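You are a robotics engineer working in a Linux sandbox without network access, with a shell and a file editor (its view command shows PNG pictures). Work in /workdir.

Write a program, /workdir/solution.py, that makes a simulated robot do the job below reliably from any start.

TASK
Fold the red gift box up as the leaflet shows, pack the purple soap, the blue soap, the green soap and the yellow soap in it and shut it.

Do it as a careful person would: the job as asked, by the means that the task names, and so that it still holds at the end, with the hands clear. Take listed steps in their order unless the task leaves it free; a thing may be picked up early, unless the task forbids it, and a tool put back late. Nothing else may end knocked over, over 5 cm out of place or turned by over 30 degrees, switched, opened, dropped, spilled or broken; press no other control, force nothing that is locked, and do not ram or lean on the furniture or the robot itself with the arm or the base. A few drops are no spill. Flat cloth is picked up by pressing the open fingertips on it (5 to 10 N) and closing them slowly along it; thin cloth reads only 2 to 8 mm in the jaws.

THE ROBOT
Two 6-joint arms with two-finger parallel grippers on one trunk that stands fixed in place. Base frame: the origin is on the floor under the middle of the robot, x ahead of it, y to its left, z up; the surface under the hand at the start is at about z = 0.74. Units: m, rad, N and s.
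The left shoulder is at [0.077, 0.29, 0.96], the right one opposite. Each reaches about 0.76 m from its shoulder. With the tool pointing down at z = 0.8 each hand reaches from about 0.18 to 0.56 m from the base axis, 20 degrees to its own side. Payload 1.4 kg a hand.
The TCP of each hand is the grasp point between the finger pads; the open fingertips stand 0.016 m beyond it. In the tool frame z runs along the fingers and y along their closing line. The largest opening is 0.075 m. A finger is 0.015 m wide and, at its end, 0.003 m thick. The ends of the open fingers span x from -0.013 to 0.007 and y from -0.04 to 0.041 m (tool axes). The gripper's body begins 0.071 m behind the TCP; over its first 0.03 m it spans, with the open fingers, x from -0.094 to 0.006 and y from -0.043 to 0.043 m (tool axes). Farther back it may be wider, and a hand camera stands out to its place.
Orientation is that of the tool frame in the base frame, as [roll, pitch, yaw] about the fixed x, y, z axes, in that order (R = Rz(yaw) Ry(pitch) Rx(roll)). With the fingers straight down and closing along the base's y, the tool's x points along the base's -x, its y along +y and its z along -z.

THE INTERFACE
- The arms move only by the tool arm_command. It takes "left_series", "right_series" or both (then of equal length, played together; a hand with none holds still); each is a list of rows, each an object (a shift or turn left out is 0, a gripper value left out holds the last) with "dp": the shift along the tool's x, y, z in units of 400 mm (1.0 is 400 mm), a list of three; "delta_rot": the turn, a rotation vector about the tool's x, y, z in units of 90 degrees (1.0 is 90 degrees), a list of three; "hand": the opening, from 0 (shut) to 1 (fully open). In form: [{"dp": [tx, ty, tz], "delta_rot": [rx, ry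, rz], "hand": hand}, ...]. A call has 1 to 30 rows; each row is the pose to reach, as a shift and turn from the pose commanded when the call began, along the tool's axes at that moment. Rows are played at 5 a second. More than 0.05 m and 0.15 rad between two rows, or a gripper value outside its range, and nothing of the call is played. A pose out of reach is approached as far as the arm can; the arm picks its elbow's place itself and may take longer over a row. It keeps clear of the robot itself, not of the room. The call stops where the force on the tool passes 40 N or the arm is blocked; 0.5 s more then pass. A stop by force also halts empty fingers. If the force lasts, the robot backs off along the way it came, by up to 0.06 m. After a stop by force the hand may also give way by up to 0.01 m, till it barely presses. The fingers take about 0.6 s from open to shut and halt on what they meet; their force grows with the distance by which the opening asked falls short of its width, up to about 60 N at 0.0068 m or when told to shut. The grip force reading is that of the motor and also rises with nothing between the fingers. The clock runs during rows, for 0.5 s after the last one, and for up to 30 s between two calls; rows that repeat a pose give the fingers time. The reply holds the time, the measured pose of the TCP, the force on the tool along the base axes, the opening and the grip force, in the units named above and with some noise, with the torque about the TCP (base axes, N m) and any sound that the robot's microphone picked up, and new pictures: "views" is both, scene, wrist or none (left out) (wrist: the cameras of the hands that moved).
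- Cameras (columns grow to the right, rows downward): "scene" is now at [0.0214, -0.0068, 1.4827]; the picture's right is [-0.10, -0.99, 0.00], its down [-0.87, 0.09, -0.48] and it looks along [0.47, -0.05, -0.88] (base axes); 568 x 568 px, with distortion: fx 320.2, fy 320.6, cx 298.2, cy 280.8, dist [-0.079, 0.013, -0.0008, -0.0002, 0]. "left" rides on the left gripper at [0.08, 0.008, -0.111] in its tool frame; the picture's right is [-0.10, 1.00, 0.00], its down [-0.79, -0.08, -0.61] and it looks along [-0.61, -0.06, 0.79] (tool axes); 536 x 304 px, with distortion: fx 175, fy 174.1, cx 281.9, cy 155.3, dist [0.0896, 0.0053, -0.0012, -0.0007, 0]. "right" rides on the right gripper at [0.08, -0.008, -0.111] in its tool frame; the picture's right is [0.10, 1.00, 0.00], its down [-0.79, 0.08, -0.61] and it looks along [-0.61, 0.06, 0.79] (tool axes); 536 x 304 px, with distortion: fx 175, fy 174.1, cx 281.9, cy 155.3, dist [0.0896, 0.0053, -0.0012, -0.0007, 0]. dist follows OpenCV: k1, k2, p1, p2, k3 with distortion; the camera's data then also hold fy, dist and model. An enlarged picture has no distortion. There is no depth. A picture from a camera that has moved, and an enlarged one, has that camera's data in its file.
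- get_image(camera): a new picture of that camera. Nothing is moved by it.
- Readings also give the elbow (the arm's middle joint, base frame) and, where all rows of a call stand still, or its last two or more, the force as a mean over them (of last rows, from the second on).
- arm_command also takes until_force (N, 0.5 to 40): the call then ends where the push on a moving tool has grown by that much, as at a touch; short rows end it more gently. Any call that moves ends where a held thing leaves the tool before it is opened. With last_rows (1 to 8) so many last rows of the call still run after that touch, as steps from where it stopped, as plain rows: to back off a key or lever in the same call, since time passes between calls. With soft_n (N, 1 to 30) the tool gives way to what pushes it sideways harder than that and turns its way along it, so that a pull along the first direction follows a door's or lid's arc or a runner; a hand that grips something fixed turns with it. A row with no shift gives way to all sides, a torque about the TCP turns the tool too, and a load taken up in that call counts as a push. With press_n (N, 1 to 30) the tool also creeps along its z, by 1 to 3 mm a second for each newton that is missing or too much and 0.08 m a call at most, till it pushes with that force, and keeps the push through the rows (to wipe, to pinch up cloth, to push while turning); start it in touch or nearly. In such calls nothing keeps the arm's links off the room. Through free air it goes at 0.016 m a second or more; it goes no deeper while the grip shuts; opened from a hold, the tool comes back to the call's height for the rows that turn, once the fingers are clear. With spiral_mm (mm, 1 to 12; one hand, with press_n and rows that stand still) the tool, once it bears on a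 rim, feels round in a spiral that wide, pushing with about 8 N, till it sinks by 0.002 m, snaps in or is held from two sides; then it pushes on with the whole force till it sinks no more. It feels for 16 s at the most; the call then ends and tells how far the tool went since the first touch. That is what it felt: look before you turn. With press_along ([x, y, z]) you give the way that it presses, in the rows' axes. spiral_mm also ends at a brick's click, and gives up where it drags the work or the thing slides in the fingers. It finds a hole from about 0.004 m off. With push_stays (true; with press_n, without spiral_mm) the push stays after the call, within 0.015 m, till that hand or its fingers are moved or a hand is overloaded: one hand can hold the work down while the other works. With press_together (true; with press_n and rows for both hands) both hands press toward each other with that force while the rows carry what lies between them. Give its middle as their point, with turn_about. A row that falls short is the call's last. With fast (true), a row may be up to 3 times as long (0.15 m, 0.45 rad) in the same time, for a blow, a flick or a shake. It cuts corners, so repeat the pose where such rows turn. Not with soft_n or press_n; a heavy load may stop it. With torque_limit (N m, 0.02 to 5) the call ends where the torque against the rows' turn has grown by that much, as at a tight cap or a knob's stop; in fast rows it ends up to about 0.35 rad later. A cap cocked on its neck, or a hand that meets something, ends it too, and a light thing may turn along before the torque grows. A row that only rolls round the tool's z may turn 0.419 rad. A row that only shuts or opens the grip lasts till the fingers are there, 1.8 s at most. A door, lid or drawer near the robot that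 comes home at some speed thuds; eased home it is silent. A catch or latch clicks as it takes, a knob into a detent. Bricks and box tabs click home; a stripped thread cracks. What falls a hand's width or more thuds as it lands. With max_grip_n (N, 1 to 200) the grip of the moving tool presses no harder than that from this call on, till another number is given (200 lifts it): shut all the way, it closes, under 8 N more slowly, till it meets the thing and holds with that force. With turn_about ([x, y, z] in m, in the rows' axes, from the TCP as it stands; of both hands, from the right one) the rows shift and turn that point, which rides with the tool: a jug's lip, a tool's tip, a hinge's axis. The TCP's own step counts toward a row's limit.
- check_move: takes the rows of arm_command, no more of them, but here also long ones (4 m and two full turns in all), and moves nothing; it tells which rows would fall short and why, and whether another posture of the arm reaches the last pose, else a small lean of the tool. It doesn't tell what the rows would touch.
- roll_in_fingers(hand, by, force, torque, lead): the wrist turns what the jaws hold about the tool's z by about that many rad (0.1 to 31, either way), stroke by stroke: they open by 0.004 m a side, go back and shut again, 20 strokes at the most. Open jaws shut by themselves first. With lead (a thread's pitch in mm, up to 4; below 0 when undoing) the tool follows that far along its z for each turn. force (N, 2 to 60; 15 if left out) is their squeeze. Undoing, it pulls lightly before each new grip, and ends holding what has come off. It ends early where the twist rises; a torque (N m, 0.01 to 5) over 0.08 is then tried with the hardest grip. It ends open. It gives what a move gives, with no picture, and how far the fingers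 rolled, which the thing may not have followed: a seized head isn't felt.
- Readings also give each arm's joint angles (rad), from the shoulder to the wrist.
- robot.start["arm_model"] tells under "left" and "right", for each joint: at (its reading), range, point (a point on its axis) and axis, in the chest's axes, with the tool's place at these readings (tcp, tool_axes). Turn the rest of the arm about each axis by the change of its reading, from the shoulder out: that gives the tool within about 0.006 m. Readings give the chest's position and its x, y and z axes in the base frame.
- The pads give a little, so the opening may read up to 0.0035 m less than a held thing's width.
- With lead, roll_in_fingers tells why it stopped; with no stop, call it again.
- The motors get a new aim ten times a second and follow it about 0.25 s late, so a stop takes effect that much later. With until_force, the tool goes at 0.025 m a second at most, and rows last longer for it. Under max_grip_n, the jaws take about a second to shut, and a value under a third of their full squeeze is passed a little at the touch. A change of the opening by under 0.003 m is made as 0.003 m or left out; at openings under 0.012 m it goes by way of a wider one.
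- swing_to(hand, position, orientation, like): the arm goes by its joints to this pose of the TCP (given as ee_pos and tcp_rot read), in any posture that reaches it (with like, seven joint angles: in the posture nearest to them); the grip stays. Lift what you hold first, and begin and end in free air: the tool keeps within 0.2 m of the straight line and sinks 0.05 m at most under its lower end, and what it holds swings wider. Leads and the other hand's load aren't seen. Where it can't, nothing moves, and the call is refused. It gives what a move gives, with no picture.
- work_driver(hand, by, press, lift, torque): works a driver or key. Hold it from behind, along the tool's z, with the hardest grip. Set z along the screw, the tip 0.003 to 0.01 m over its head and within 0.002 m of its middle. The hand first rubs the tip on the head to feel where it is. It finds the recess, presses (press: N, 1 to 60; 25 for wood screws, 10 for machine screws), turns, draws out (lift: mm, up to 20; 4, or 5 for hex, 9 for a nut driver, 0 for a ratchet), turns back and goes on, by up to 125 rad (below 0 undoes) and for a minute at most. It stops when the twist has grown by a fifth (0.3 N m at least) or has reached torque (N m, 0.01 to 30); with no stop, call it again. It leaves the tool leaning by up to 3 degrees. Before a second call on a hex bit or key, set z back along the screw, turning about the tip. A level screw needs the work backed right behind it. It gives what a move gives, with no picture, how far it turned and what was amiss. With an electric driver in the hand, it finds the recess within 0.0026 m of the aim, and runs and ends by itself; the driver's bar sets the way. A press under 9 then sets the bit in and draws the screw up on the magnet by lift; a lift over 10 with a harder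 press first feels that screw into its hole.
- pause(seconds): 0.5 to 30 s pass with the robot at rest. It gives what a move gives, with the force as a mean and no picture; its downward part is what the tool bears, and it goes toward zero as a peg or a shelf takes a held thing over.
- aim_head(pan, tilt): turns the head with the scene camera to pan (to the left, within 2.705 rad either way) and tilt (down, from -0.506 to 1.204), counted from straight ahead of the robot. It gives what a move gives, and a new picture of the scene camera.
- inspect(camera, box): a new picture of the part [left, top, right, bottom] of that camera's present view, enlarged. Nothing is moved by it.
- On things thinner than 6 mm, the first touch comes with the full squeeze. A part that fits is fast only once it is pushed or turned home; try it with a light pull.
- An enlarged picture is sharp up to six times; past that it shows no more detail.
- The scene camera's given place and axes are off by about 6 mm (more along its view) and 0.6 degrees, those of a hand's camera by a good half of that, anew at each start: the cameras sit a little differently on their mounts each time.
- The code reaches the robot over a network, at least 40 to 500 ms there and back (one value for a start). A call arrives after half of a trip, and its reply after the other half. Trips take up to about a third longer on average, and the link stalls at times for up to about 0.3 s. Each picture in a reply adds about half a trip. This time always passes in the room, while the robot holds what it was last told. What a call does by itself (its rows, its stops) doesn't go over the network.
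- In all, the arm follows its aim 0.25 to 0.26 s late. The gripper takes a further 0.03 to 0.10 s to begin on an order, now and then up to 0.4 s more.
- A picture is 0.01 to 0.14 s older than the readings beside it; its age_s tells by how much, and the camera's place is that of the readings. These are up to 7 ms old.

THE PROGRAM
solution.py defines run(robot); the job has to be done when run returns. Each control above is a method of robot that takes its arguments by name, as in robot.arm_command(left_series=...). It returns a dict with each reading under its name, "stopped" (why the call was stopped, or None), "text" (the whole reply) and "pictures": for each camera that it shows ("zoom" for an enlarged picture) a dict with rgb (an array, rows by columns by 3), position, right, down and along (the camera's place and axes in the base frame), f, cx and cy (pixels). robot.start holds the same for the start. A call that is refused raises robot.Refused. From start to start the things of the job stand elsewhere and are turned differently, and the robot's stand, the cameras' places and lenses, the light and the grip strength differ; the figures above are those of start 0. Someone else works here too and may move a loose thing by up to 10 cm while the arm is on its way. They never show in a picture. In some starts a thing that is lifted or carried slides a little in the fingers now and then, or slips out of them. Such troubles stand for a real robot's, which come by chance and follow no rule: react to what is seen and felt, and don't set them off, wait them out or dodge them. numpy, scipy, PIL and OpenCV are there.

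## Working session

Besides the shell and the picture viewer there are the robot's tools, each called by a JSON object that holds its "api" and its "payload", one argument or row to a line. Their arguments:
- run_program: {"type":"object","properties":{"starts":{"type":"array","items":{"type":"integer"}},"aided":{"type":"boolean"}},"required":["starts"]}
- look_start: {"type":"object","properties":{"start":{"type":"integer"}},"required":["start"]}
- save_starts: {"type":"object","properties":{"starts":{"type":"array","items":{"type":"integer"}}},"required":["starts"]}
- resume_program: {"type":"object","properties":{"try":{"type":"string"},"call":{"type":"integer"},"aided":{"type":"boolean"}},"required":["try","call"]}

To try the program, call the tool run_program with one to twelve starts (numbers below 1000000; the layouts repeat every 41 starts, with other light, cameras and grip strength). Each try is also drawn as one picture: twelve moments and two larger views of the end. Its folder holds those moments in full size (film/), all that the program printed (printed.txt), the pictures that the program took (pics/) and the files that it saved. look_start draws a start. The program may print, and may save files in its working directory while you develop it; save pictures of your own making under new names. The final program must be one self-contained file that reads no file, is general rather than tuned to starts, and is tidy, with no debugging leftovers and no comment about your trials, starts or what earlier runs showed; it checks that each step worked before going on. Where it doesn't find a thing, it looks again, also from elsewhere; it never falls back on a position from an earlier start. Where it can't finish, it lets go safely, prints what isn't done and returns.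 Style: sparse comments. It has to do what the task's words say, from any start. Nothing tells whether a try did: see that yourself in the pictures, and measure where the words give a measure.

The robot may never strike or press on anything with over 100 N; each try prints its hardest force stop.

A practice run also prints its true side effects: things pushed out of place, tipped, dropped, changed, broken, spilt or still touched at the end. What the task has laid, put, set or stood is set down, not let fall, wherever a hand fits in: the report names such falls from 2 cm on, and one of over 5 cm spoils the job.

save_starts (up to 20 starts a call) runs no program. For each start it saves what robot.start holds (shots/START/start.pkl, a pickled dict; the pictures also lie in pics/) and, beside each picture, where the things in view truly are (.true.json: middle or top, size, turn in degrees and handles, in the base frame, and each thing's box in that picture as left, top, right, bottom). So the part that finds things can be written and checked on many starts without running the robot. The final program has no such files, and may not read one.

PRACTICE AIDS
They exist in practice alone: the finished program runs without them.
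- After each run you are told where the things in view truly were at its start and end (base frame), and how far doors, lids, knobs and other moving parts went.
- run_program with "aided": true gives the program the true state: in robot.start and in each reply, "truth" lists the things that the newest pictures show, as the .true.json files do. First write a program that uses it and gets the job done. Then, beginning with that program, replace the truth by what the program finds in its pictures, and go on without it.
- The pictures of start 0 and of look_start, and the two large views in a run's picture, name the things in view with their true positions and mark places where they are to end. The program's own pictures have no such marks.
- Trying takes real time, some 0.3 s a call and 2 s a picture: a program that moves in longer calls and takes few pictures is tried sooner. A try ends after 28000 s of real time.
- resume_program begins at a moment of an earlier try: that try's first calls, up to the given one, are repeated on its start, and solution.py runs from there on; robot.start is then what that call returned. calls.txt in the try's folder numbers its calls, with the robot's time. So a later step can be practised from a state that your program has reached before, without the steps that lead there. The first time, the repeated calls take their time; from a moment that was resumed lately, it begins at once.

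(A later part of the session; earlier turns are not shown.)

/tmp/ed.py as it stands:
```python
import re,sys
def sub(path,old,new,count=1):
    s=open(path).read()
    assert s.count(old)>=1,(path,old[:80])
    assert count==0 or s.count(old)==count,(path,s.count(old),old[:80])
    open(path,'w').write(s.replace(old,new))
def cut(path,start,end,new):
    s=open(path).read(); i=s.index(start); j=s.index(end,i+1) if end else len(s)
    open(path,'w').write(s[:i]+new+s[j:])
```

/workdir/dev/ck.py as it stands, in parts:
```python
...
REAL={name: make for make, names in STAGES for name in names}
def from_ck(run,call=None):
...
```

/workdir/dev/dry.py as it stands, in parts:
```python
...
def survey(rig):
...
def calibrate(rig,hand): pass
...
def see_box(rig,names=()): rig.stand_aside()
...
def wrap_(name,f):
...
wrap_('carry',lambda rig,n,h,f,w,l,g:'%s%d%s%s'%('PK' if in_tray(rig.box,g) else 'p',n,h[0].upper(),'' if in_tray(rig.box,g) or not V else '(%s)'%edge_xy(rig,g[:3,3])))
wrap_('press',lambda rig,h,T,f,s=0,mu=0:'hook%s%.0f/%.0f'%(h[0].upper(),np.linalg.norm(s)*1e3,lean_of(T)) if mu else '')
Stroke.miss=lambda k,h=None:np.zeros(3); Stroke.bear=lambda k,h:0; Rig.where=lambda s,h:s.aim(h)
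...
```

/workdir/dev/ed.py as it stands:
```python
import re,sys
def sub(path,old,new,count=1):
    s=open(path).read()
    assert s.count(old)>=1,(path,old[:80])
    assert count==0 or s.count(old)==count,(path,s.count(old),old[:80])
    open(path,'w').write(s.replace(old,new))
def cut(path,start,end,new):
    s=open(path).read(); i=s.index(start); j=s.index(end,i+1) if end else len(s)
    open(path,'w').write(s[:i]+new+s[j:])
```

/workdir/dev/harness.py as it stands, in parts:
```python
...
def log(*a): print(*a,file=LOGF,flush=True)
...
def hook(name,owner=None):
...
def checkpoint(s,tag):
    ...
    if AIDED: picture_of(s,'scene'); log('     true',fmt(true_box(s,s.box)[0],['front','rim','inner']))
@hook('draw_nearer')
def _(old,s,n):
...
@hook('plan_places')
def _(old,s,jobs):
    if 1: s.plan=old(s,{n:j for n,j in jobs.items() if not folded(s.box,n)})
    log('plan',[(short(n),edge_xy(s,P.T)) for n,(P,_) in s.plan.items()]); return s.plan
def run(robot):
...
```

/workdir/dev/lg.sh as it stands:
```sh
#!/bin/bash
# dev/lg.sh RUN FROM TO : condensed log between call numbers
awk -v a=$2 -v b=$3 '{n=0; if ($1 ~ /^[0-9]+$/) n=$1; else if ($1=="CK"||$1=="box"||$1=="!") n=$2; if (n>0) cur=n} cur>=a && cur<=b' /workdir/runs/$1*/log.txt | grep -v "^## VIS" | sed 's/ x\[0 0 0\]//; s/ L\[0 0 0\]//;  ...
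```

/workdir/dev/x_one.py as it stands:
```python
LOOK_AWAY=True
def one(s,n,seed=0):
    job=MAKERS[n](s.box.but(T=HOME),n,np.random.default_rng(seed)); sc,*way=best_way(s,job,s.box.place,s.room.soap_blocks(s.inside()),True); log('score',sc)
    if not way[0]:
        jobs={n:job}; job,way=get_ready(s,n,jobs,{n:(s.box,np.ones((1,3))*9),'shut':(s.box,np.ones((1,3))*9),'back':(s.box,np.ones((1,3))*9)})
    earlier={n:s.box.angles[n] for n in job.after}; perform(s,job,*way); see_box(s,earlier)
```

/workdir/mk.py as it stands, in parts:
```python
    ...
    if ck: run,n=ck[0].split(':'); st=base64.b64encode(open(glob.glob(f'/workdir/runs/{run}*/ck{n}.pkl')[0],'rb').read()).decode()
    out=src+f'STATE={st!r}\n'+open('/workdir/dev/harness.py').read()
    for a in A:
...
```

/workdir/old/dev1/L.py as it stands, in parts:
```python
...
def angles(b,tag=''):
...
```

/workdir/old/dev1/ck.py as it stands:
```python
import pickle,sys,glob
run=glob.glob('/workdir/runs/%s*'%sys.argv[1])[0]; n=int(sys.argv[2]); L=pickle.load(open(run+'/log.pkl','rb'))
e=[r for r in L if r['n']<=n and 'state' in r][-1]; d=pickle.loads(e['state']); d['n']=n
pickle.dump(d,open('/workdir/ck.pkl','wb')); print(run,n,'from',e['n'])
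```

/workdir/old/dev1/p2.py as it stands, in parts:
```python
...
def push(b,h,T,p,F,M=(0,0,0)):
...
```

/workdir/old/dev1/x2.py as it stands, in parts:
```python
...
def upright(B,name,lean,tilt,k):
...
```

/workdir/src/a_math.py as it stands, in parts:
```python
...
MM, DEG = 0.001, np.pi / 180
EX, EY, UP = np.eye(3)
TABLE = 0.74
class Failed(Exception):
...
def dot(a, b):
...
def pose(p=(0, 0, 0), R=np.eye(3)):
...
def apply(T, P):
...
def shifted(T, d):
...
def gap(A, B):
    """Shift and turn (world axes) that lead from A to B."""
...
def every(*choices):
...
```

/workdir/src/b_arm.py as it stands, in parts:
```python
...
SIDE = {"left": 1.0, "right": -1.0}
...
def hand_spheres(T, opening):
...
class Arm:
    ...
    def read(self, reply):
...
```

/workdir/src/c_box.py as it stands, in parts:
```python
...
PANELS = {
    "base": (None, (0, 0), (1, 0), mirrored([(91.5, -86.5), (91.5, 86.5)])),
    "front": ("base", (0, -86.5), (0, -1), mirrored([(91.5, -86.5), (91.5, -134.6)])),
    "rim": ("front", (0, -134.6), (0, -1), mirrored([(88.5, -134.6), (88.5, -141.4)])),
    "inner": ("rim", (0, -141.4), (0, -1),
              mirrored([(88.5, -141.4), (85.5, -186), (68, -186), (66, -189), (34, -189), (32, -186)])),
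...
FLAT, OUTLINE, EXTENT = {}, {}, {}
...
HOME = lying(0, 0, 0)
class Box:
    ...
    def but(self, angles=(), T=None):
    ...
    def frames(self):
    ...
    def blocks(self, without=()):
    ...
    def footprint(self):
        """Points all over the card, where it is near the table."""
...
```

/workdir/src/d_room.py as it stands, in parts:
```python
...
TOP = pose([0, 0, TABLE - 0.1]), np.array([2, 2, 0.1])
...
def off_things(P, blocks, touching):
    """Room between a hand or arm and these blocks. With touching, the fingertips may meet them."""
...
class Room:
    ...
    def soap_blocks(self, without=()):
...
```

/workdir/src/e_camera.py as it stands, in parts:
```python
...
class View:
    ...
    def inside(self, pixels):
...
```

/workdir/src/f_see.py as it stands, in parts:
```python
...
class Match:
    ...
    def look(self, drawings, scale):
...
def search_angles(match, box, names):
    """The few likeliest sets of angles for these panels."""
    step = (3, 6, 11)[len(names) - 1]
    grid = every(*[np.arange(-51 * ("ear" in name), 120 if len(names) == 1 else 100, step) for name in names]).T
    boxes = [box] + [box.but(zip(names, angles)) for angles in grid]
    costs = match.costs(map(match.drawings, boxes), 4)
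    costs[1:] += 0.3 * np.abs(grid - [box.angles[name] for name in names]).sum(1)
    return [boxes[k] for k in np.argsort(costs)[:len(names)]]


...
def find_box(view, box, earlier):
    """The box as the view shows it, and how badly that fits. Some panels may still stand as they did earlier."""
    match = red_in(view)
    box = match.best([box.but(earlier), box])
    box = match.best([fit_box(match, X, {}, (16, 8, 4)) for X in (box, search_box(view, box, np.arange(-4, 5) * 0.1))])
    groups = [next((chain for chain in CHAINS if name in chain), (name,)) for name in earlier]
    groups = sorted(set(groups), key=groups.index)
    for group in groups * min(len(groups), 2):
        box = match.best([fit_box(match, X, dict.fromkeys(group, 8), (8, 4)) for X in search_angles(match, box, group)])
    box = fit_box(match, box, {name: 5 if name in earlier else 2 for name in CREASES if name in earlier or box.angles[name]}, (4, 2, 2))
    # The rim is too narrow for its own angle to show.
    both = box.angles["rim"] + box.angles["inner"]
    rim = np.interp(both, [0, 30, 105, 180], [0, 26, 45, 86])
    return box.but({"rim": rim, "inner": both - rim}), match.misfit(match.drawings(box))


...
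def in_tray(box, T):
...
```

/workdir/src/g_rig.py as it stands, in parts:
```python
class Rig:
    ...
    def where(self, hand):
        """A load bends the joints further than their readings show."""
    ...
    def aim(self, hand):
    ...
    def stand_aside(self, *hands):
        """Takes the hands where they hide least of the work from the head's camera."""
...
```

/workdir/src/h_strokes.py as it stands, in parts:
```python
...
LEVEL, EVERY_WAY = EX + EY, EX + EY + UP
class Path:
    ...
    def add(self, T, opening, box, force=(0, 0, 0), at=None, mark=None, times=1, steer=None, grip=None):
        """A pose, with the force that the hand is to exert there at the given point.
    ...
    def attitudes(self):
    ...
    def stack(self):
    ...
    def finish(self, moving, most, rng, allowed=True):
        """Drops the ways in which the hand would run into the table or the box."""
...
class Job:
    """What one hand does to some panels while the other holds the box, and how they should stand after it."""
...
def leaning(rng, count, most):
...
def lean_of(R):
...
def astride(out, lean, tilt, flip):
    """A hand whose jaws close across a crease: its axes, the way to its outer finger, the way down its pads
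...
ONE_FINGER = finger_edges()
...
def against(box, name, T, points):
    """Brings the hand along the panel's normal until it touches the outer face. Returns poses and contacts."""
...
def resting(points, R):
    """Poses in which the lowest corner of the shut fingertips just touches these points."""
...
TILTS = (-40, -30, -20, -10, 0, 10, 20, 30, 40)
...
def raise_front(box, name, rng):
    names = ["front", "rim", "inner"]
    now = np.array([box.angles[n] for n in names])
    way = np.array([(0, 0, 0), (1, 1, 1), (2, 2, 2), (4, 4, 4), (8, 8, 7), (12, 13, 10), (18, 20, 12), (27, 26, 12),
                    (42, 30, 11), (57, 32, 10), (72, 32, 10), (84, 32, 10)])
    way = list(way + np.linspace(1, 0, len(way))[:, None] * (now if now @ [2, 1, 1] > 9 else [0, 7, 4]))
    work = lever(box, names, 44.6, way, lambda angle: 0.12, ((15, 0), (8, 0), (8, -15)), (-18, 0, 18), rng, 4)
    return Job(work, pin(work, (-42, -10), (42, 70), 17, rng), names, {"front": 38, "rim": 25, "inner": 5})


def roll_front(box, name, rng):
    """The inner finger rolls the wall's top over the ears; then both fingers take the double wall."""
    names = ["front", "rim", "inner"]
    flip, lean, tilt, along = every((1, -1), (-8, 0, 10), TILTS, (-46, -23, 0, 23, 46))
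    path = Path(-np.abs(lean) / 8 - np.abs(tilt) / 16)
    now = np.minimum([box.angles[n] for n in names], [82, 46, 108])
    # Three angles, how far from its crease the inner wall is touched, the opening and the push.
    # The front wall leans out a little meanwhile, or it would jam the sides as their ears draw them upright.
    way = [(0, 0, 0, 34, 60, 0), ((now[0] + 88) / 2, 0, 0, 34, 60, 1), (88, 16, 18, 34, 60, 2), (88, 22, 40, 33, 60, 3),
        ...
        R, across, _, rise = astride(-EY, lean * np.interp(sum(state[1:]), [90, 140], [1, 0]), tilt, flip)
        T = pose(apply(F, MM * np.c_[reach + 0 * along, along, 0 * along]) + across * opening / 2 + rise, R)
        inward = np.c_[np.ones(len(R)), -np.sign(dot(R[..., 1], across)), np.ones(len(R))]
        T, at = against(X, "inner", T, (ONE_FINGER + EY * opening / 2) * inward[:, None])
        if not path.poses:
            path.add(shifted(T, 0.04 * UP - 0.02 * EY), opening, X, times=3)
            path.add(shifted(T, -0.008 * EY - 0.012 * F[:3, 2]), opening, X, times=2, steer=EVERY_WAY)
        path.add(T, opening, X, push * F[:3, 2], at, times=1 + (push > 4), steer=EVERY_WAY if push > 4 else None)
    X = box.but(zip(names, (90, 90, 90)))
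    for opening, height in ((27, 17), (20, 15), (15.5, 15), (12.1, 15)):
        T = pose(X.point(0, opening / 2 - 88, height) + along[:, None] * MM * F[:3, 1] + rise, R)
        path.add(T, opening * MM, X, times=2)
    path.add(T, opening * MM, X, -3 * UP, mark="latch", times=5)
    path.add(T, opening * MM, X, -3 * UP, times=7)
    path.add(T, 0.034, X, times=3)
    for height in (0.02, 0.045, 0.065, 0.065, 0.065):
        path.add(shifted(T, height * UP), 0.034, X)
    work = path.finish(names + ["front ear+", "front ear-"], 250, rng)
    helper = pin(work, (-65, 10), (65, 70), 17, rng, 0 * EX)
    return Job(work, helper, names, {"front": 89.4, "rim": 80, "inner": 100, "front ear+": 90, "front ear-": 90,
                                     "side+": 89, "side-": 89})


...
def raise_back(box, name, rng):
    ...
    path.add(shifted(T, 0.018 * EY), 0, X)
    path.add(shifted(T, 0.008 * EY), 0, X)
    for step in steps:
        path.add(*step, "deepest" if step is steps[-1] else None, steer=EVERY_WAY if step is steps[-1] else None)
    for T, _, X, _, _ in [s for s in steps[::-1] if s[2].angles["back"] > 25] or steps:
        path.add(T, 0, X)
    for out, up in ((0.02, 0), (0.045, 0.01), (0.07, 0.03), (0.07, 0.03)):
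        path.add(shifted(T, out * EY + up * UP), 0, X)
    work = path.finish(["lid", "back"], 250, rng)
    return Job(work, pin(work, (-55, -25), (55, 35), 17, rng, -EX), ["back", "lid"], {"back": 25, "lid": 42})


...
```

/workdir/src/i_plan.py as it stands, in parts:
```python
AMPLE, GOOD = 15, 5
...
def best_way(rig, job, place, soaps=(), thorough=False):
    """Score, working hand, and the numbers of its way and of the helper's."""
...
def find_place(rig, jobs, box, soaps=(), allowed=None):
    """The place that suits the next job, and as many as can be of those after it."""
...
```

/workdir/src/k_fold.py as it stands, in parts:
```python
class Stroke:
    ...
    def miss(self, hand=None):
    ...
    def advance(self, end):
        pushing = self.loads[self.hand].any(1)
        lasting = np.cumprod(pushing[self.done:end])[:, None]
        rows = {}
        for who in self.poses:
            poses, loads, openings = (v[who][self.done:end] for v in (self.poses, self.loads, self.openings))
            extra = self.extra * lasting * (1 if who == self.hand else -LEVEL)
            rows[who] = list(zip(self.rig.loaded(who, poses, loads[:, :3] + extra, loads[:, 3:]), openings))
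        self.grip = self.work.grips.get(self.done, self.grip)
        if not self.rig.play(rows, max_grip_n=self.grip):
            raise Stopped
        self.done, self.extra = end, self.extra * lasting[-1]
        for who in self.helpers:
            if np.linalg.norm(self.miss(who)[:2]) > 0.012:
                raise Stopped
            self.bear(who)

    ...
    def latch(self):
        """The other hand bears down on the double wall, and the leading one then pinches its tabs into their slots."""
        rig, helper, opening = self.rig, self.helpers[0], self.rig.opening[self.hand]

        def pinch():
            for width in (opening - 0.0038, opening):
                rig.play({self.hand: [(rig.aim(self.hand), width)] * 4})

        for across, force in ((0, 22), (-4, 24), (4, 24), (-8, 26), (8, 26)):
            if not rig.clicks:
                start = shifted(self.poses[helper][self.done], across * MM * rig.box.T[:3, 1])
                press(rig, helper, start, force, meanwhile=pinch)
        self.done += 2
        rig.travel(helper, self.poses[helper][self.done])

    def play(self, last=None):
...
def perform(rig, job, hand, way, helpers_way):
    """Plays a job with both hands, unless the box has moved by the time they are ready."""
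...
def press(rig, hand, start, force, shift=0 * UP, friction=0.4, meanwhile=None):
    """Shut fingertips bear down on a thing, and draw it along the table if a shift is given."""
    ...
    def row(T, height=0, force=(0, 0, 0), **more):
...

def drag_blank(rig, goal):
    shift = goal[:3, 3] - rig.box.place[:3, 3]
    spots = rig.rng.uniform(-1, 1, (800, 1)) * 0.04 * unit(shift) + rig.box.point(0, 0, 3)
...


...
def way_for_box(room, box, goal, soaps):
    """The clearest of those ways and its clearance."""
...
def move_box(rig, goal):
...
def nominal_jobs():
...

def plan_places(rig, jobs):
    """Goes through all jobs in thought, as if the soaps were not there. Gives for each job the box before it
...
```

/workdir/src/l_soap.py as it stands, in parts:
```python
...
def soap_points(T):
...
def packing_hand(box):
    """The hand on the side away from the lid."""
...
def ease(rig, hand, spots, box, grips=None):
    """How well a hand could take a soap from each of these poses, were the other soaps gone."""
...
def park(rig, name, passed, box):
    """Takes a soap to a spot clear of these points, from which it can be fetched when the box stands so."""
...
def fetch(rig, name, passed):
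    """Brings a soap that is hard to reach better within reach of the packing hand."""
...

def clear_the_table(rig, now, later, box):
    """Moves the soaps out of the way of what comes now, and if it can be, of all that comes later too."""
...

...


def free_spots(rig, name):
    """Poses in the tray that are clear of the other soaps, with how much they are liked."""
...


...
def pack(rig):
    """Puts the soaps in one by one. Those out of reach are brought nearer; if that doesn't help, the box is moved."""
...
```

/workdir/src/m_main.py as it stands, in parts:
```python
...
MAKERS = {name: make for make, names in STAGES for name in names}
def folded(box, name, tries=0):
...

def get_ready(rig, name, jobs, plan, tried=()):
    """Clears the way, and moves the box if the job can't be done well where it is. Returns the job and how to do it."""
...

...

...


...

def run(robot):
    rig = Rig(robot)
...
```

```bash
cd /workdir && dev/lg.sh 093_start107 596 670 170 | grep -v "^box\|^soap\|^CK" | head -60; dev/lg.sh 093_start84 490 504 170 | grep -v "^box\|^soap\|^CK"; sed -n 1,30p dev/dry.py | cut -c1-260; sed -n 44,70p dev/dry.py | cut -c1-260
```

```text
tow_box 117,511,13 -> 120,488,11
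job back right z [ 0. -0.74 -0.67] x [-1. 0. 0.] p [ 0. 40.] | pin [ 0. -95.] [-0.65 0.51 -0.57] from 20,44,70
611 2 20,44,70 w0 g39 e[1 -2 0] F[0 2 3] t-5 | e[0 -2 0] F[-2 -6 -2] t-5
tow_box 129,501,16 -> 120,488,11
job back right z [-0.34 -0.7 -0.63] x [ 0.9 -0.3 -0.2] p [ 0. 40.] | pin [ 0. -95.] [-0.55 0.4 -0.73] from 41,55,48
626 2 41,50,48 w0 g38 e[0 -1 -1] F[0 3 2] t-2 | e[0 -1 -2] F[-4 -6 -3] t-7
tow_box 123,502,12 -> 120,488,11
job back right z [ 0. -0.74 -0.67] x [-1. 0. 0.] p [20. 40.] | pin [ 0. -95.] [-0.64 0.48 -0.6 ] from 46,54,65
641 2 46,50,65 w0 g39 e[-1 -3 0] F[1 2 2] t-2 | e[1 0 -2] F[-2 -5 -3] t-4
job back right z [-0.34 -0.7 -0.63] x [ 0.9 -0.3 -0.2] p [ 0. 40.] | pin [ 0. -95.] [-0.67 0.46 -0.58] from 49,54,67
651 2 49,50,67 w0 g38 e[0 -4 3] F[0 3 2] | e[3 -2 -2] F[-2 -5 -2] t-3
652 2 49,50,67 w0 g39 e[1 -1 0] F[-1 -1 1] t-2 | e[3 -2 -2] F[-1 -3 -2] t-3
tow_box 118,503,10 -> 120,458,11
job back right z [ 0. -0.74 -0.67] x [1. 0. 0.] p [-20. 40.] | pin [ 0. -95.] [-0.56 0.44 -0.7 ] from 48,54,67
667 2 48,50,67 w0 g39 e[0 -3 1] F[1 2 3] | e[4 1 -2] F[-3 -5 -3] t-4
670 18 deepest 90,69,67 true 90,69,67,90,93,94,92,101 d [10. -6.] w0 g38 e[-2 -1 0] L[0 -1 -1] F[1 4 1] | e[0 -5 -3] F[-1 -4 -1] t-4
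job back right z [ 0. -0.74 -0.67] x [1. 0. 0.] p [ 0. 40.] | pin [ 0. -95.] [-0.42 0.53 -0.74] from 22,43,68
498 2 22,43,68 w0 g36 e[0 0 2] F[2 1 3] t-2 | e[-1 0 -1] F[-3 -4 -1]
500 18 deepest 90,69,68 true 86,72,64,89,91,91,?,? w0 g36 e[-2 -1 2] L[0 -1 -1] F[1 4 0] t-3 | e[-1 0 1] F[3 1 2]
501 41 90,90,90 w0 g36 e[-1 -1 0] F[-3 -6 -1] t-3 | e[0 -1 1] F[0 0 1]
## DONE
# kinematic dry run of the whole program: python dev/dry.py STARTS...
exec(open('/workdir/dev/fake.py').read())
import time,traceback
short=lambda n:n.replace('front ear','fe').replace('back ear','be')
class Bot:
    class Refused(Exception): pass
    def __init__(s,n): s.start=start(n); s.r={k:v for k,v in s.start.items() if k!='pictures'}; s.rows=0; s.calls=0
    def arm_command(s,**k):
        r=dict(s.r,stopped=None,text="click" if k.get("max_grip_n")==200 else "",heard=""); s.calls+=1
        for h in SIDE:
            S=k.get(h+'_series')
            if not S: continue
            assert 1<=len(S)<=30
            T0=pose(r[h+'_ee_pos'],Rotation.from_euler('xyz',r[h+'_tcp_rot']).as_matrix()); last=T0
            for row in S:
                T=T0@pose(np.array(row['dp'])*0.4,turn(np.array(row['delta_rot'])*np.pi/2)); d=gap(last,T); last=T
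                assert np.linalg.norm(d[:3])<=0.05 and np.linalg.norm(d[3:])<=0.15,d
                if leeway(joints(h,T@TIP))<-4: OUT.append('REACH!')
            r[h+'_ee_pos']=T[:3,3]; r[h+'_tcp_rot']=Rotation.from_matrix(T[:3,:3]).as_euler('xyz'); w=S[-1]['hand']*JAWS; r[h+'_opening']=0.044 if abs(w-SHUT_ON_SOAP)<1e-6 and CARRY else w
        s.rows+=len(k.get('left_series') or k['right_series']); s.r=r; return r
CARRY=False; OUT=[]
def survey(rig):
    f=fake(N); rig.room=f.room; rig.box=f.box; rig.scene=view_of(rig,"scene",rig.robot.start["pictures"]["scene"]); rig.stand_aside()
def calibrate(rig,hand): pass
HUES=range(4)
def see_box(rig,names=()): rig.stand_aside()
def see_soaps(rig): pass
def box_still_there(rig): return True
def soap_offset(rig,name,hand): return np.eye(4)
def edge_xy(rig,p): return '%.0f,%.0f'%tuple((apply(inv(rig.room.edge),p)[:2]-[0,apply(inv(rig.room.edge),LAY[N%41]['T'][:3,3])[1]])*1e3)
_mk={}
for _n in list(MAKERS): MAKERS[_n]=lambda box,name,rng:JOBS[name]
if __name__=='__main__':
  for N in map(int,sys.argv[1:]):
    OUT.clear(); t=time.time(); b=Bot(N); rig=Rig(b)
    try: do_the_job(rig); OUT.append('OK')
    except Failed as e: OUT.append('FAILED '+str(e))
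    print(N,' '.join(filter(None,OUT)),'| %d %.0fs'%(b.calls,time.time()-t),flush=True)
    pickle.dump((rig.room,rig.box.T,rig.box.angles),open(f'/tmp/dry{N}.pkl','wb'))
```

```bash
cd /workdir && cp -r src /tmp/src_093 && cat > /tmp/e1.py <<'EOF'
exec(open('dev/ed.py').read())
K='src/k_fold.py'; H='src/h_strokes.py'; M='src/m_main.py'; F='src/f_see.py'
sub(K,'''            if np.linalg.norm(self.miss(who)[:2]) > 0.012:
                raise Stopped
''','''            if np.linalg.norm(self.miss(who)[:2]) > (0.012 if self.loads[who][end - 1, 2] else 0.03):
                raise Stopped
''')
cut(K,'''        rig, helper, opening = self.rig''','''        self.done += 2''','''        rig, helper, opening, T = self.rig, self.helpers[0], self.rig.opening[self.hand], self.rig.aim(self.hand)

        def pinch():
            for height, slide in ((0, 0), (0.004, -0.009), (0.004, -0.009)):
                if not rig.clicks:
                    high, low = shifted(T, height * UP), shifted(T, slide * UP)
                    rig.play({self.hand: [(high, opening)] * 2 + [(high, opening - 0.0038)] * 4
                              + [(low, opening - 0.0038)] * 3 + [(low, opening)] * 3 + [T]})

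        for across, force in ((0, 24), (-4, 27), (4, 27), (0, 30), (-8, 30), (8, 30)):
            if not rig.clicks:
                start = shifted(self.poses[helper][self.done], across * MM * rig.box.T[:3, 1])
                press(rig, helper, start, force, meanwhile=pinch)
''')
sub(K,'''def drag_blank(rig, goal):''','''def stand_side(rig, mark):
    """Sweeping an ear in leaves its side leaning out. A push on the ear's top edge stands it up again."""
    side, ear = "side" + mark, "front ear" + mark
    top = MM * np.array([27, 22 * np.sign(FLAT[ear][0, 1] * FLAT[ear][0, 3]), 0])
    first, last = (apply(box.frames[ear], top) for box in (rig.box, rig.box.but({side: 94})))
    R = leaning(rig.rng, 5000, 35)
    across = np.abs(R[:, :, 0] @ rig.box.frames[ear][:3, 2])
    poses = resting(first, R[across > 0.8])
    options = []
    for hand in SIDE:
        merit = np.minimum(*(rig.merit(hand, shifted(poses, d), 0, without=[side, ear]) for d in (0 * UP, last - first)))
        value = np.where(merit > 0, np.minimum(merit, 6) - lean_of(poses) / 4 + 12 * across[across > 0.8], -99)
        options.append((value.max(), hand, np.argmax(value)))
    value, hand, k = max(options)
    if value > -90:
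        press(rig, hand, poses[k], 4, last - first, 0)
        rig.box = rig.box.but({side: 85})
        rig.stand_aside(hand)


def drag_blank(rig, goal):''')
cut(K,'def plan_places(rig, jobs):',None,'''def plan_places(rig, jobs, free_order=False):
    """Goes through the jobs in thought, as if the soaps were not there. Gives for each job the box before it
    and the points that the box and the fingers will pass."""
    box, plan, names = rig.box, {}, list(jobs)
    while names:
        pair = [name for name in names[:1 + free_order] if name[:-1] == names[0][:-1]]
        ways = {name: best_way(rig, jobs[name], box.place, thorough=True) for name in pair}
        name, passed = next((name for name in pair if ways[name][0] >= GOOD), None), []
        if name is None:
            name = names[0]
            place = find_place(rig, [jobs[name] for name in names], box)
            if place is not None:
                passed += [box.but(T=T @ HOME).footprint() for T in way_for_box(rig.room, box, place, ())[0]]
                box = box.but(T=place @ HOME)
                ways[name] = best_way(rig, jobs[name], place, thorough=True)
        job, (_, hand, way, helpers_way) = jobs[name], ways[name]
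        for path, k in ((job.work, way), (job.helper, helpers_way)) if hand else ():
            passed.append(hand_spheres(box.place @ path.poses[k], path.openings).reshape(-1, 3))
        passed = np.concatenate(passed + [box.footprint()])
        plan[name], box = (box, passed[passed[:, 2] < TABLE + 0.04]), box.but(job.after)
        names.remove(name)
    return plan
''')
cut(M,'def get_ready(','def run(robot)','''def make_way(rig, plan, names):
    """Moves the soaps out of the way of these jobs."""
    if names != ["shut"]:
        later = np.concatenate([plan[name][1] for name in names[:-1]])
        clear_the_table(rig, plan[names[0]][1], later, plan["shut"][0].but(T=plan["back"][0].T))


def better_place(rig, jobs, planned, least):
    """A place to which the box can slide past the soaps, and where the first of these jobs scores at least so."""
    soaps = rig.room.soap_blocks(rig.inside())

    def allowed(place):
        return way_for_box(rig.room, rig.box, place, soaps)[1] > 0.003

    def better(place):
        return (place is not None and np.abs(gap(place, rig.box.place) * [1, 1, 0, 0, 0, 0.2]).max() > 0.012
                and allowed(place) and best_way(rig, jobs[0], place, soaps, True)[0] >= least)

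    if better(planned):
        return planned
    place = find_place(rig, jobs, rig.box, soaps, allowed)
    return place if better(place) else None


def get_ready(rig, name, jobs, plan, seed):
    """Moves the box, or else the soaps, if the job can't be done well as things stand. Returns the job."""
    ahead = list(plan)[list(plan).index(name):]
    for least in (GOOD, GOOD - 2, GOOD - 3, GOOD - 6, GOOD - 9, GOOD - 13):
        job = MAKERS[name](rig.box.but(T=HOME), name, np.random.default_rng(seed))
        coming = {**{name: jobs[name] for name in ahead}, name: job}
        if name == "shut" or not in_the_way(rig, rig.box.footprint(), 0.002):
            score = best_way(rig, job, rig.box.place, rig.room.soap_blocks(rig.inside()), True)[0]
            if score >= least:
                return job
            place = better_place(rig, list(coming.values()), plan[name][0].place, max(least - 1, score + 2))
            if place is not None:
                move_box(rig, place)
                continue
        plan.update(plan_places(rig, coming))
        make_way(rig, plan, ahead)
    raise Failed(f"there is no way to fold the {name}")


def fold(rig, name, jobs, plan):
    tried = []
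    while not folded(rig.box, name, len(tried)):
        if len(tried) == 9:
            raise Failed(f"the {name} does not stay folded")
        job = get_ready(rig, name, jobs, plan, len(tried))
        if name == "inner" and not curled(rig.box):
            for mark in "+-":
                if rig.box.angles["side" + mark] < 84:
                    stand_side(rig, mark)
            see_box(rig)
            job = get_ready(rig, name, jobs, plan, len(tried))
        for R in tried:
            job.work.liking -= 2 * np.exp(-((job.work.attitudes() - R) ** 2).sum((1, 2)) / 0.3)
        _, hand, way, helpers_way = best_way(rig, job, rig.box.place, rig.room.soap_blocks(rig.inside()), True)
        earlier = {name: rig.box.angles[name] for name in job.after}
        if hand:
            perform(rig, job, hand, way, helpers_way)
        look(rig, earlier)
        if folded(rig.box, "inner") or (rig.clicks and rig.box.angles["front"] > 78):
            rig.box = rig.box.but(LATCHED)
        tried.append(job.work.attitudes()[way])


def do_the_job(rig):
    survey(rig)
    look(rig)
    for hand in SIDE:
        calibrate(rig, hand)
    jobs = nominal_jobs()
    plan = plan_places(rig, jobs, True)
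    make_way(rig, plan, list(plan))
    for name in list(plan)[:-1]:
        fold(rig, name, jobs, plan)
    pack(rig)
    fold(rig, "shut", jobs, plan)


''')
L='src/l_soap.py'
cut(L,'def clear_the_table(','def free_spots(','''def loose_soaps(rig):
    names = [name for name, T in rig.room.soaps.items() if not (folded(rig.box, "back") and in_tray(rig.box, T))]
    return sorted(names, key=lambda name: rig.room.soaps[name][0, 3])


def in_the_way(rig, points, margin=0.011):
    tree = cKDTree(points[:, :2])
    return [name for name in loose_soaps(rig)
            if tree.query(soap_points(rig.room.soaps[name])[:, :2])[0].min() < margin + 0.005]


def clear_the_table(rig, now, later, box):
    """Moves the soaps out of the way of what comes now, and if it can be, of all that comes later too."""
    for _ in range(14):
        far = [name for name in loose_soaps(rig) if ease(rig, packing_hand(box), rig.room.soaps[name][None], box)[0] < 3]
        if not (any(any(park(rig, name, later, box) for name in group) or any(fetch(rig, name, now) for name in group)
                    for group in (far, in_the_way(rig, later, 0.006)))
                or any(park(rig, name, now, rig.box) for name in in_the_way(rig, now, 0.006))):
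            return


''')
sub(L,'def in_the_way(rig, points, margin=0.011):','def in_the_way(rig, points, margin):')
sub(L,'[0].min() < margin + 0.005]','[0].min() < margin]')
sub(L,'in_the_way(rig, later, 0.006)','in_the_way(rig, later, 0.011)')
sub(L,'in_the_way(rig, now, 0.006)','in_the_way(rig, now, 0.011)')
sub(M,'rig.box.footprint(), 0.002)','rig.box.footprint(), 0.005)')
# roll
cut(H,'def roll_front(','    X = box.but(zip(names, (90, 90, 90)))','''def curled(box):
    return box.angles["rim"] + box.angles["inner"] > 80


def roll_front(box, name, rng):
    """The inner finger rolls the wall's top over the ears; then both fingers take the double wall."""
    names = ["front", "rim", "inner"]
    flip, lean, tilt, along = every((1, -1), (-8, 0, 10), TILTS, (-46, -23, 0, 23, 46))
    path = Path(-np.abs(lean) / 8 - np.abs(tilt) / 16)
    now = np.minimum([box.angles[n] for n in names], [82, 46, 108])
    # Three angles, how far from its crease the inner wall is touched, the opening and the push.
    # The front wall leans out a little meanwhile, or it would jam the sides as their ears draw them upright.
    way = [(0, 0, 0, 34, 60, 0), ((now[0] + 88) / 2, 0, 0, 34, 60, 1), (88, 16, 18, 34, 60, 2), (88, 22, 40, 33, 60, 3),
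           (85, 26, 60, 32, 60, 4), (83, 29, 72, 31, 58, 4.5), (82, 32, 82, 30, 55, 5), (82, 38, 92, 30, 48, 5),
           (83, 42, 100, 32, 42, 4.5), (85, 46, 108, 34, 35, 4), (88, 52, 116, 34, 28, 4)]
    if curled(box):
        # Rolled before, the wall is stood up by the outer finger.
        way = [(*row[:4], opening, row[5]) for row, opening in zip(way[6:], (37, 33, 30, 27, 23))]
        for share in np.linspace(0, 1, 5):
            X = box.but({"front": now[0] + (85 - now[0]) * share})
            R, across, down, rise = astride(-EY, 0.8 * (88 - X.angles["front"]), tilt, flip)
            at = apply(X.frames["front"], MM * np.c_[48 + 0 * along, along, -1.5 + 0 * along])
            T = pose(at + 0.009 * down - across * 0.02 + rise, R)
            if not share:
                path.add(shifted(T, 0.04 * UP - 0.02 * EY), 0.05, X, times=3)
                path.add(shifted(T, 0.012 * UP - 0.006 * EY), 0.05, X, times=2, steer=EVERY_WAY)
            path.add(T, 0.04, X, 2.5 * share * X.frames["front"][:3, 2], at)
    for *state, reach, opening, push in way:
        state = np.maximum(state, now)
        X, opening = box.but(zip(names, state)), opening * MM
        F = X.frames["inner"]
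        R, across, _, rise = astride(-EY, lean * np.interp(sum(state[1:]), [90, 140], [1, 0]), tilt, flip)
        T = pose(apply(F, MM * np.c_[reach + 0 * along, along, 0 * along]) + across * opening / 2 + rise, R)
        inward = np.c_[np.ones(len(R)), -np.sign(dot(R[..., 1], across)), np.ones(len(R))]
        T, at = against(X, "inner", T, (ONE_FINGER + EY * opening / 2) * inward[:, None])
        if not path.poses:
            path.add(shifted(T, 0.04 * UP - 0.02 * EY), opening, X, times=3)
            path.add(shifted(T, -0.008 * EY - 0.016 * F[:3, 2]), opening, X, times=2, steer=EVERY_WAY)
        firm = state[2] > 70
        path.add(T, opening, X, push * F[:3, 2], at, times=1 + firm, steer=EY + UP if firm else None)
''')
sub(H,'((27, 17), (20, 15), (15.5, 15), (12.1, 15))','((20, 15), (15.5, 15), (12.1, 15))')
sub(H,'''    return Job(work, helper, names, {"front": 89.4, "rim": 80, "inner": 100, "front ear+": 90, "front ear-": 90,
                                     "side+": 89, "side-": 89})
''','''    return Job(work, helper, names, LATCHED)
''')
sub(H,'def curled(box):','''LATCHED = {"front": 89.4, "rim": 85, "inner": 95, "front ear+": 90, "front ear-": 90, "side+": 89, "side-": 89}


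def curled(box):''')
sub(H,'{"front": 38, "rim": 25, "inner": 5}','{"front": 40, "rim": 6, "inner": 13}')
sub(F,'''    boxes = [box] + [box.but(zip(names, angles)) for angles in grid]
''','''    if "rim" in names:
        # Unless it is latched, the rolled wall springs well back.
        grid = grid[(grid[:, 0] > 70) | ((grid[:, 1] < 60) & (grid[:, 2] < 80))]
    boxes = [box] + [box.but(zip(names, angles)) for angles in grid]
''')
sub(F,'[0, 30, 105, 180], [0, 26, 45, 86]','[0, 30, 70, 115, 180], [0, 9, 24, 50, 86]')
sub('dev/harness.py','''def _(old,s,jobs):
    if 1: s.plan=old(s,{n:j for n,j in jobs.items() if not folded(s.box,n)})
''','''def _(old,s,jobs,free=False):
    s.plan=old(s,{n:j for n,j in jobs.items() if not(free and folded(s.box,n))},free); BRIEF.append('plan')
''')
sub('dev/harness.py','''@hook('draw_nearer')''','''@hook('stand_side')
def _(old,s,m):
    checkpoint(s,'stand'); a=s.box.angles['side'+m]; old(s,m); BRIEF.append('st%s%.0f'%(m,a))
@hook('draw_nearer')''')
open('dev/x_one.py','w').write('''LOOK_AWAY=True
def one(s,n,seed=0):
    job=MAKERS[n](s.box.but(T=HOME),n,np.random.default_rng(seed)); sc,*way=best_way(s,job,s.box.place,s.room.soap_blocks(s.inside()),True); log('score',sc)
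    if not way[0]:
        move_box(s,better_place(s,[job],None,0)); return one(s,n,seed)
    earlier={n:s.box.angles[n] for n in job.after}; perform(s,job,*way); see_box(s,earlier)
''')
sub('dev/dry.py',"wrap_('press',lambda rig,h,T,f,s=0,mu=0:","wrap_('plan_places',lambda rig,j,f=0:'' if f else 'REPLAN'); wrap_('stand_side',lambda rig,m:'st')\nwrap_('press',lambda rig,h,T,f,s=0,mu=0:")
EOF
python /tmp/e1.py && sed -n 31,37p dev/dry.py && cat > dev/t61.py <<'EOF'
exec(open('/workdir/dev/ck.py').read())
s=from_ck('093_start116'); print({k:round(v) for k,v in s.box.angles.items()})
old=Path.finish
def fin(self,moving,most,rng,allowed=True):
    P=np.stack(self.poses,1)
    for i in range(len(self.boxes)):
        Q=hand_spheres(P[:,i],self.openings[i]); sp=off_things(Q,[TOP]+self.boxes[i].blocks(moving),True)/MM
        t=off_things(Q,[TOP],True)/MM
        if (sp>0).mean()<0.5 and moving: print(i,round(self.boxes[i].angles['back']),round(self.boxes[i].angles['lid']),(sp>0).sum(),sp.max().round(1),t.max().round(1),[n for n in PANELS if n not in moving and off_things(Q,self.boxes[i].blocks([m for m in PANELS if m!=n]),True).max()<0])
    return old(self,moving,most,rng,allowed)
Path.finish=fin
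for b,l in ((16,7),(10,14),(2,31)):
  print(b,l); j=REAL['back'](s.box.but({'back':b,'lid':l},T=HOME),'back',np.random.default_rng(0)); print(len(j.work.poses))
EOF
export OMP_NUM_THREADS=1 OPENBLAS_NUM_THREADS=1; python dev/t61.py; dev/lg.sh 093_start116 525 545 200
```

```text
def wrap_(name,f):
    old=globals()[name]
    def g(*a,**k):
        global CARRY
        OUT.append(f(*a,**k)); CARRY=name=='carry'; return old(*a,**k)
    globals()[name]=g
import os; V=os.environ.get('V')
{'front': 90, 'rim': 80, 'inner': 89, 'back': 16, 'lid': 7, 'flap': 58, 'side+': 90, 'front ear+': 90, 'back ear+': 89, 'wing+': 92, 'side-': 91, 'front ear-': 90, 'back ear-': 90, 'wing-': 91}
16 7
3 16 7 0 -0.2 77.2 ['flap']
4 16 20 80 5.1 107.8 []
0
10 14
3 10 14 10 0.2 74.7 []
10
2 31
3 2 31 60 3.9 88.7 []
60
box 529 108,453,12 moved [-13. -0.] 0.5 err [-0. -1.] -0.3 [0.03] front 89 rim 80 inner 89 flap 58/58 side+ 90 fe+ 90 be+ 89 wing+ 91/91 side- 92 fe- 90 be- 91 wing- 91/91
CK 529 tow_box
tow_box 108,453,12 -> 82,447,11
box 534 87,447,11 moved [-5. 1.] 0.7 err [-0. -1.] 0.4 [0.03] front 90 rim 80 inner 89 flap 58/58 side+ 90 fe+ 90 be+ 89 wing+ 91/91 side- 92 fe- 90 be- 91 wing- 91/91
CK 534 before lid
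job lid right z [ 0. -0.53 -0.85] x [1. 0. 0.] p [ 0. 269.] | pin [ 9. -53.] [-0.28 -0.14 -0.95] from 0,58
538 4 0,58 w72 g0 e[-1 2 0] F[1 2 1] t-2 | e[3 2 -3] F[4 1 8] t-4
539 26 32,58 w72 g0 e[0 1 -5] F[0 0 -1] t-2 | e[2 1 -5] F[-1 0 -2] t-4
box 542 87,448,11 moved [ 0. -1.] -0.0 err [-1. -1.] 0.3 [0.01] front 90 rim 80 inner 89 back 16 lid 7/7 flap 58/57 side+ 90/89 fe+ 90/90 be+ 89/90 wing+ 92/91 side- 91 fe- 90 be- 90 wing- 91/91
## FAILED there is no way to fold the back
Traceback (most recent call last):
File "solution.py", line 2676, in run
try: MAIN(s); brief('DONE')
~~~~^^^
File "solution.py", line 2684, in <lambda>
CHUNK=99; LOOK_AWAY=False; WATCH=1; ALSO=[]; MAIN=lambda s:do_the_job(s)
~~~~~~~~~~^^^
File "solution.py", line 2509, in do_the_job
fold(rig, name, jobs, plan)
~~~~^^^^^^^^^^^^^^^^^^^^^^^
File "solution.py", line 2494, in fold
job, (hand, way, helpers_way) = get_ready(rig, name, jobs, plan, tried)
~~~~~~~~~^^^^^^^^^^^^^^^^^^^^^^^^^^^^^^
File "solution.py", line 2486, in get_ready
raise Failed(f"there is no way to fold the {name}")
<run_path>.Failed: there is no way to fold the back

CK 543 end
```

```bash
cd /workdir && cat > /tmp/e2.py <<'EOF'
exec(open('dev/ed.py').read())
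H='src/h_strokes.py'
sub(H,'work = path.finish(["lid", "back"], 250, rng)','work = path.finish(["lid", "back", "flap"], 250, rng)')
EOF
python /tmp/e2.py; export OMP_NUM_THREADS=1 OPENBLAS_NUM_THREADS=1; cat > dev/t62.py <<'EOF'
exec(open('/workdir/dev/ck.py').read())
import re
L=open('runs/093_start94/log.txt').read().split('\n')
for i,l in enumerate(L):
    if l.startswith('  !') and ('stopped' in l or 'fore' in l): print('\n'.join(x[:200] for x in L[i-2:i+1] if not x.startswith(('  box','CK')))); print()
EOF
python dev/t62.py | cut -c1-230 | head -70; ls runs/093_start94; sed -n '694p;707p;814p;534p' runs/093_start94/calls.txt | cut -c1-300
```

```text
     113 6 table 0  w67 g0 e[2 0 1] L[0 0 -4] x[0 0 0] F[0 -2 13] t-2 | e[0 3 1] F[-1 3 13] t1
     114 8 table 0  w66 g0 e[1 0 1] L[0 0 -13] x[0 0 0] F[1 -2 17] t-2 | e[0 2 1] F[0 2 19] t1
  ! 115 stopped in row 4 (right hand): the force on the tool passed its limit at 40 N (the readings are from after the stop); the commanded pose is now the measured one

     241 31 latch 90,90,90 true 90,51,121,90,90 d [-0.  1.] w12 g4 e[-11 3 7] L[0 0 -3] x[0 0 0] F[1 0 9] t-3 | e[-4 2 -1] F[0 0 -1] t-1
  press right [-59. -84.  52.] z [ 0.07 -0.21 -0.97] x [ 0.4   0.9  -0.17]
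  ! 242 stopped in row 1 (left hand): the held thing left the tool; the commanded pose is now the measured one

   tow_box 169,-175,-35 -> 145,-175,-34
  ! 462 stopped in row 3 (left hand): the force on the tool passed its limit at 40 N (the readings are from after the stop); the commanded pose is now the measured one

     true 89,83,96
     533 46  90,90,90  w34 g0 e[0 1 -3] L[0 0 0] x[0 0 0] F[0 0 -1] t-3 | e[2 2 -5] F[0 0 -1] t-1
  ! 534 the right forearm leant on something, up to 24 N | stopped in row 30 (right hand): the arm was blocked; the commanded pose is now the measured one

     533 46  90,90,90  w34 g0 e[0 1 -3] L[0 0 0] x[0 0 0] F[0 0 -1] t-3 | e[2 2 -5] F[0 0 -1] t-1
  ! 534 the right forearm leant on something, up to 24 N | stopped in row 30 (right hand): the arm was blocked; the commanded pose is now the measured one
  ! 535 the right forearm leant on something, up to 5 N

   tow_box 146,-129,-46 -> 195,-118,-11
  ! 538 the right forearm leant on something, up to 4 N

   tow_box 146,-129,-46 -> 195,-118,-11
  ! 538 the right forearm leant on something, up to 4 N
  ! 540 the right forearm leant on something, up to 4 N

  ! 538 the right forearm leant on something, up to 4 N
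  ! 540 the right forearm leant on something, up to 4 N
  ! 541 the right forearm leant on something, up to 5 N

  ! 540 the right forearm leant on something, up to 4 N
  ! 541 the right forearm leant on something, up to 5 N
  ! 542 the right forearm leant on something, up to 6 N

     692 4  0,66  w72 g0 e[0 6 3] L[0 0 0] x[0 0 0] F[-1 -1 0] t4 | e[1 -3 0] F[0 0 8] t4
     693 4  0,66  w72 g0 e[0 1 -1] L[0 0 0] x[0 0 0] F[0 1 0] t2 | e[1 -3 0] F[0 0 10] t4
  ! 694 stopped in row 15 (right hand): the force on the tool passed its limit at 42 N (the readings are from after the stop); the commanded pose is now the measured one

     705 12  0,74  w0 g42 e[2 -3 2] L[0 0 0] x[0 0 0] F[1 0 2] t-0 | e[0 -3 0] F[-1 0 9] t1
     706 14 table 0,74  w0 g42 e[-1 3 -1] L[0 0 -4] x[0 0 0] F[0 6 9] t-2 | e[0 -3 0] F[-1 0 8] t1
  ! 707 stopped in row 4 (right hand): the force on the tool passed its limit at 40 N (the readings are from after the stop); the commanded pose is now the measured one

     811 2  19,46,68  w0 g0 e[0 1 0] L[0 0 0] x[0 0 0] F[-3 1 -3] t-1 | e[0 0 -1] F[1 -1 1] t-3
     813 18 deepest 90,69,68 true 88,72,68,90,93,92,?,? d [ 2. -5.] w0 g0 e[4 -2 0] L[0 -1 -1] x[0 0 0] F[2 1 1] t-0 | e[-1 -3 -6] F[2 -3 -2] t-3
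  ! 814 stopped in row 17 (right hand): the force on the tool passed its limit at 40 N (the readings are from after the stop); the commanded pose is now the measured one

calls.txt
ck103.pkl
ck108.pkl
ck121.pkl
ck159.pkl
ck173.pkl
ck178.pkl
ck193.pkl
ck198.pkl
ck227.pkl
ck289.pkl
ck295.pkl
ck319.pkl
ck343.pkl
ck349.pkl
ck372.pkl
ck378.pkl
ck402.pkl
ck410.pkl
ck416.pkl
ck422.pkl
ck432.pkl
ck438.pkl
ck459.pkl
ck465.pkl
ck470.pkl
ck476.pkl
ck497.pkl
ck502.pkl
ck537.pkl
ck543.pkl
ck560.pkl
ck57.pkl
ck575.pkl
ck580.pkl
ck614.pkl
ck619.pkl
ck654.pkl
ck66.pkl
ck688.pkl
ck700.pkl
ck713.pkl
ck727.pkl
ck741.pkl
ck752.pkl
ck763.pkl
ck777.pkl
ck789.pkl
ck801.pkl
ck806.pkl
ck824.pkl
ck98.pkl
film
film.png
log.txt
obs.pkl
pics
printed.txt
solution.py
534 1297.0 s arm_command
694 1621.3 s arm_command
707 1649.5 s arm_command
814 1895.3 s arm_command
```

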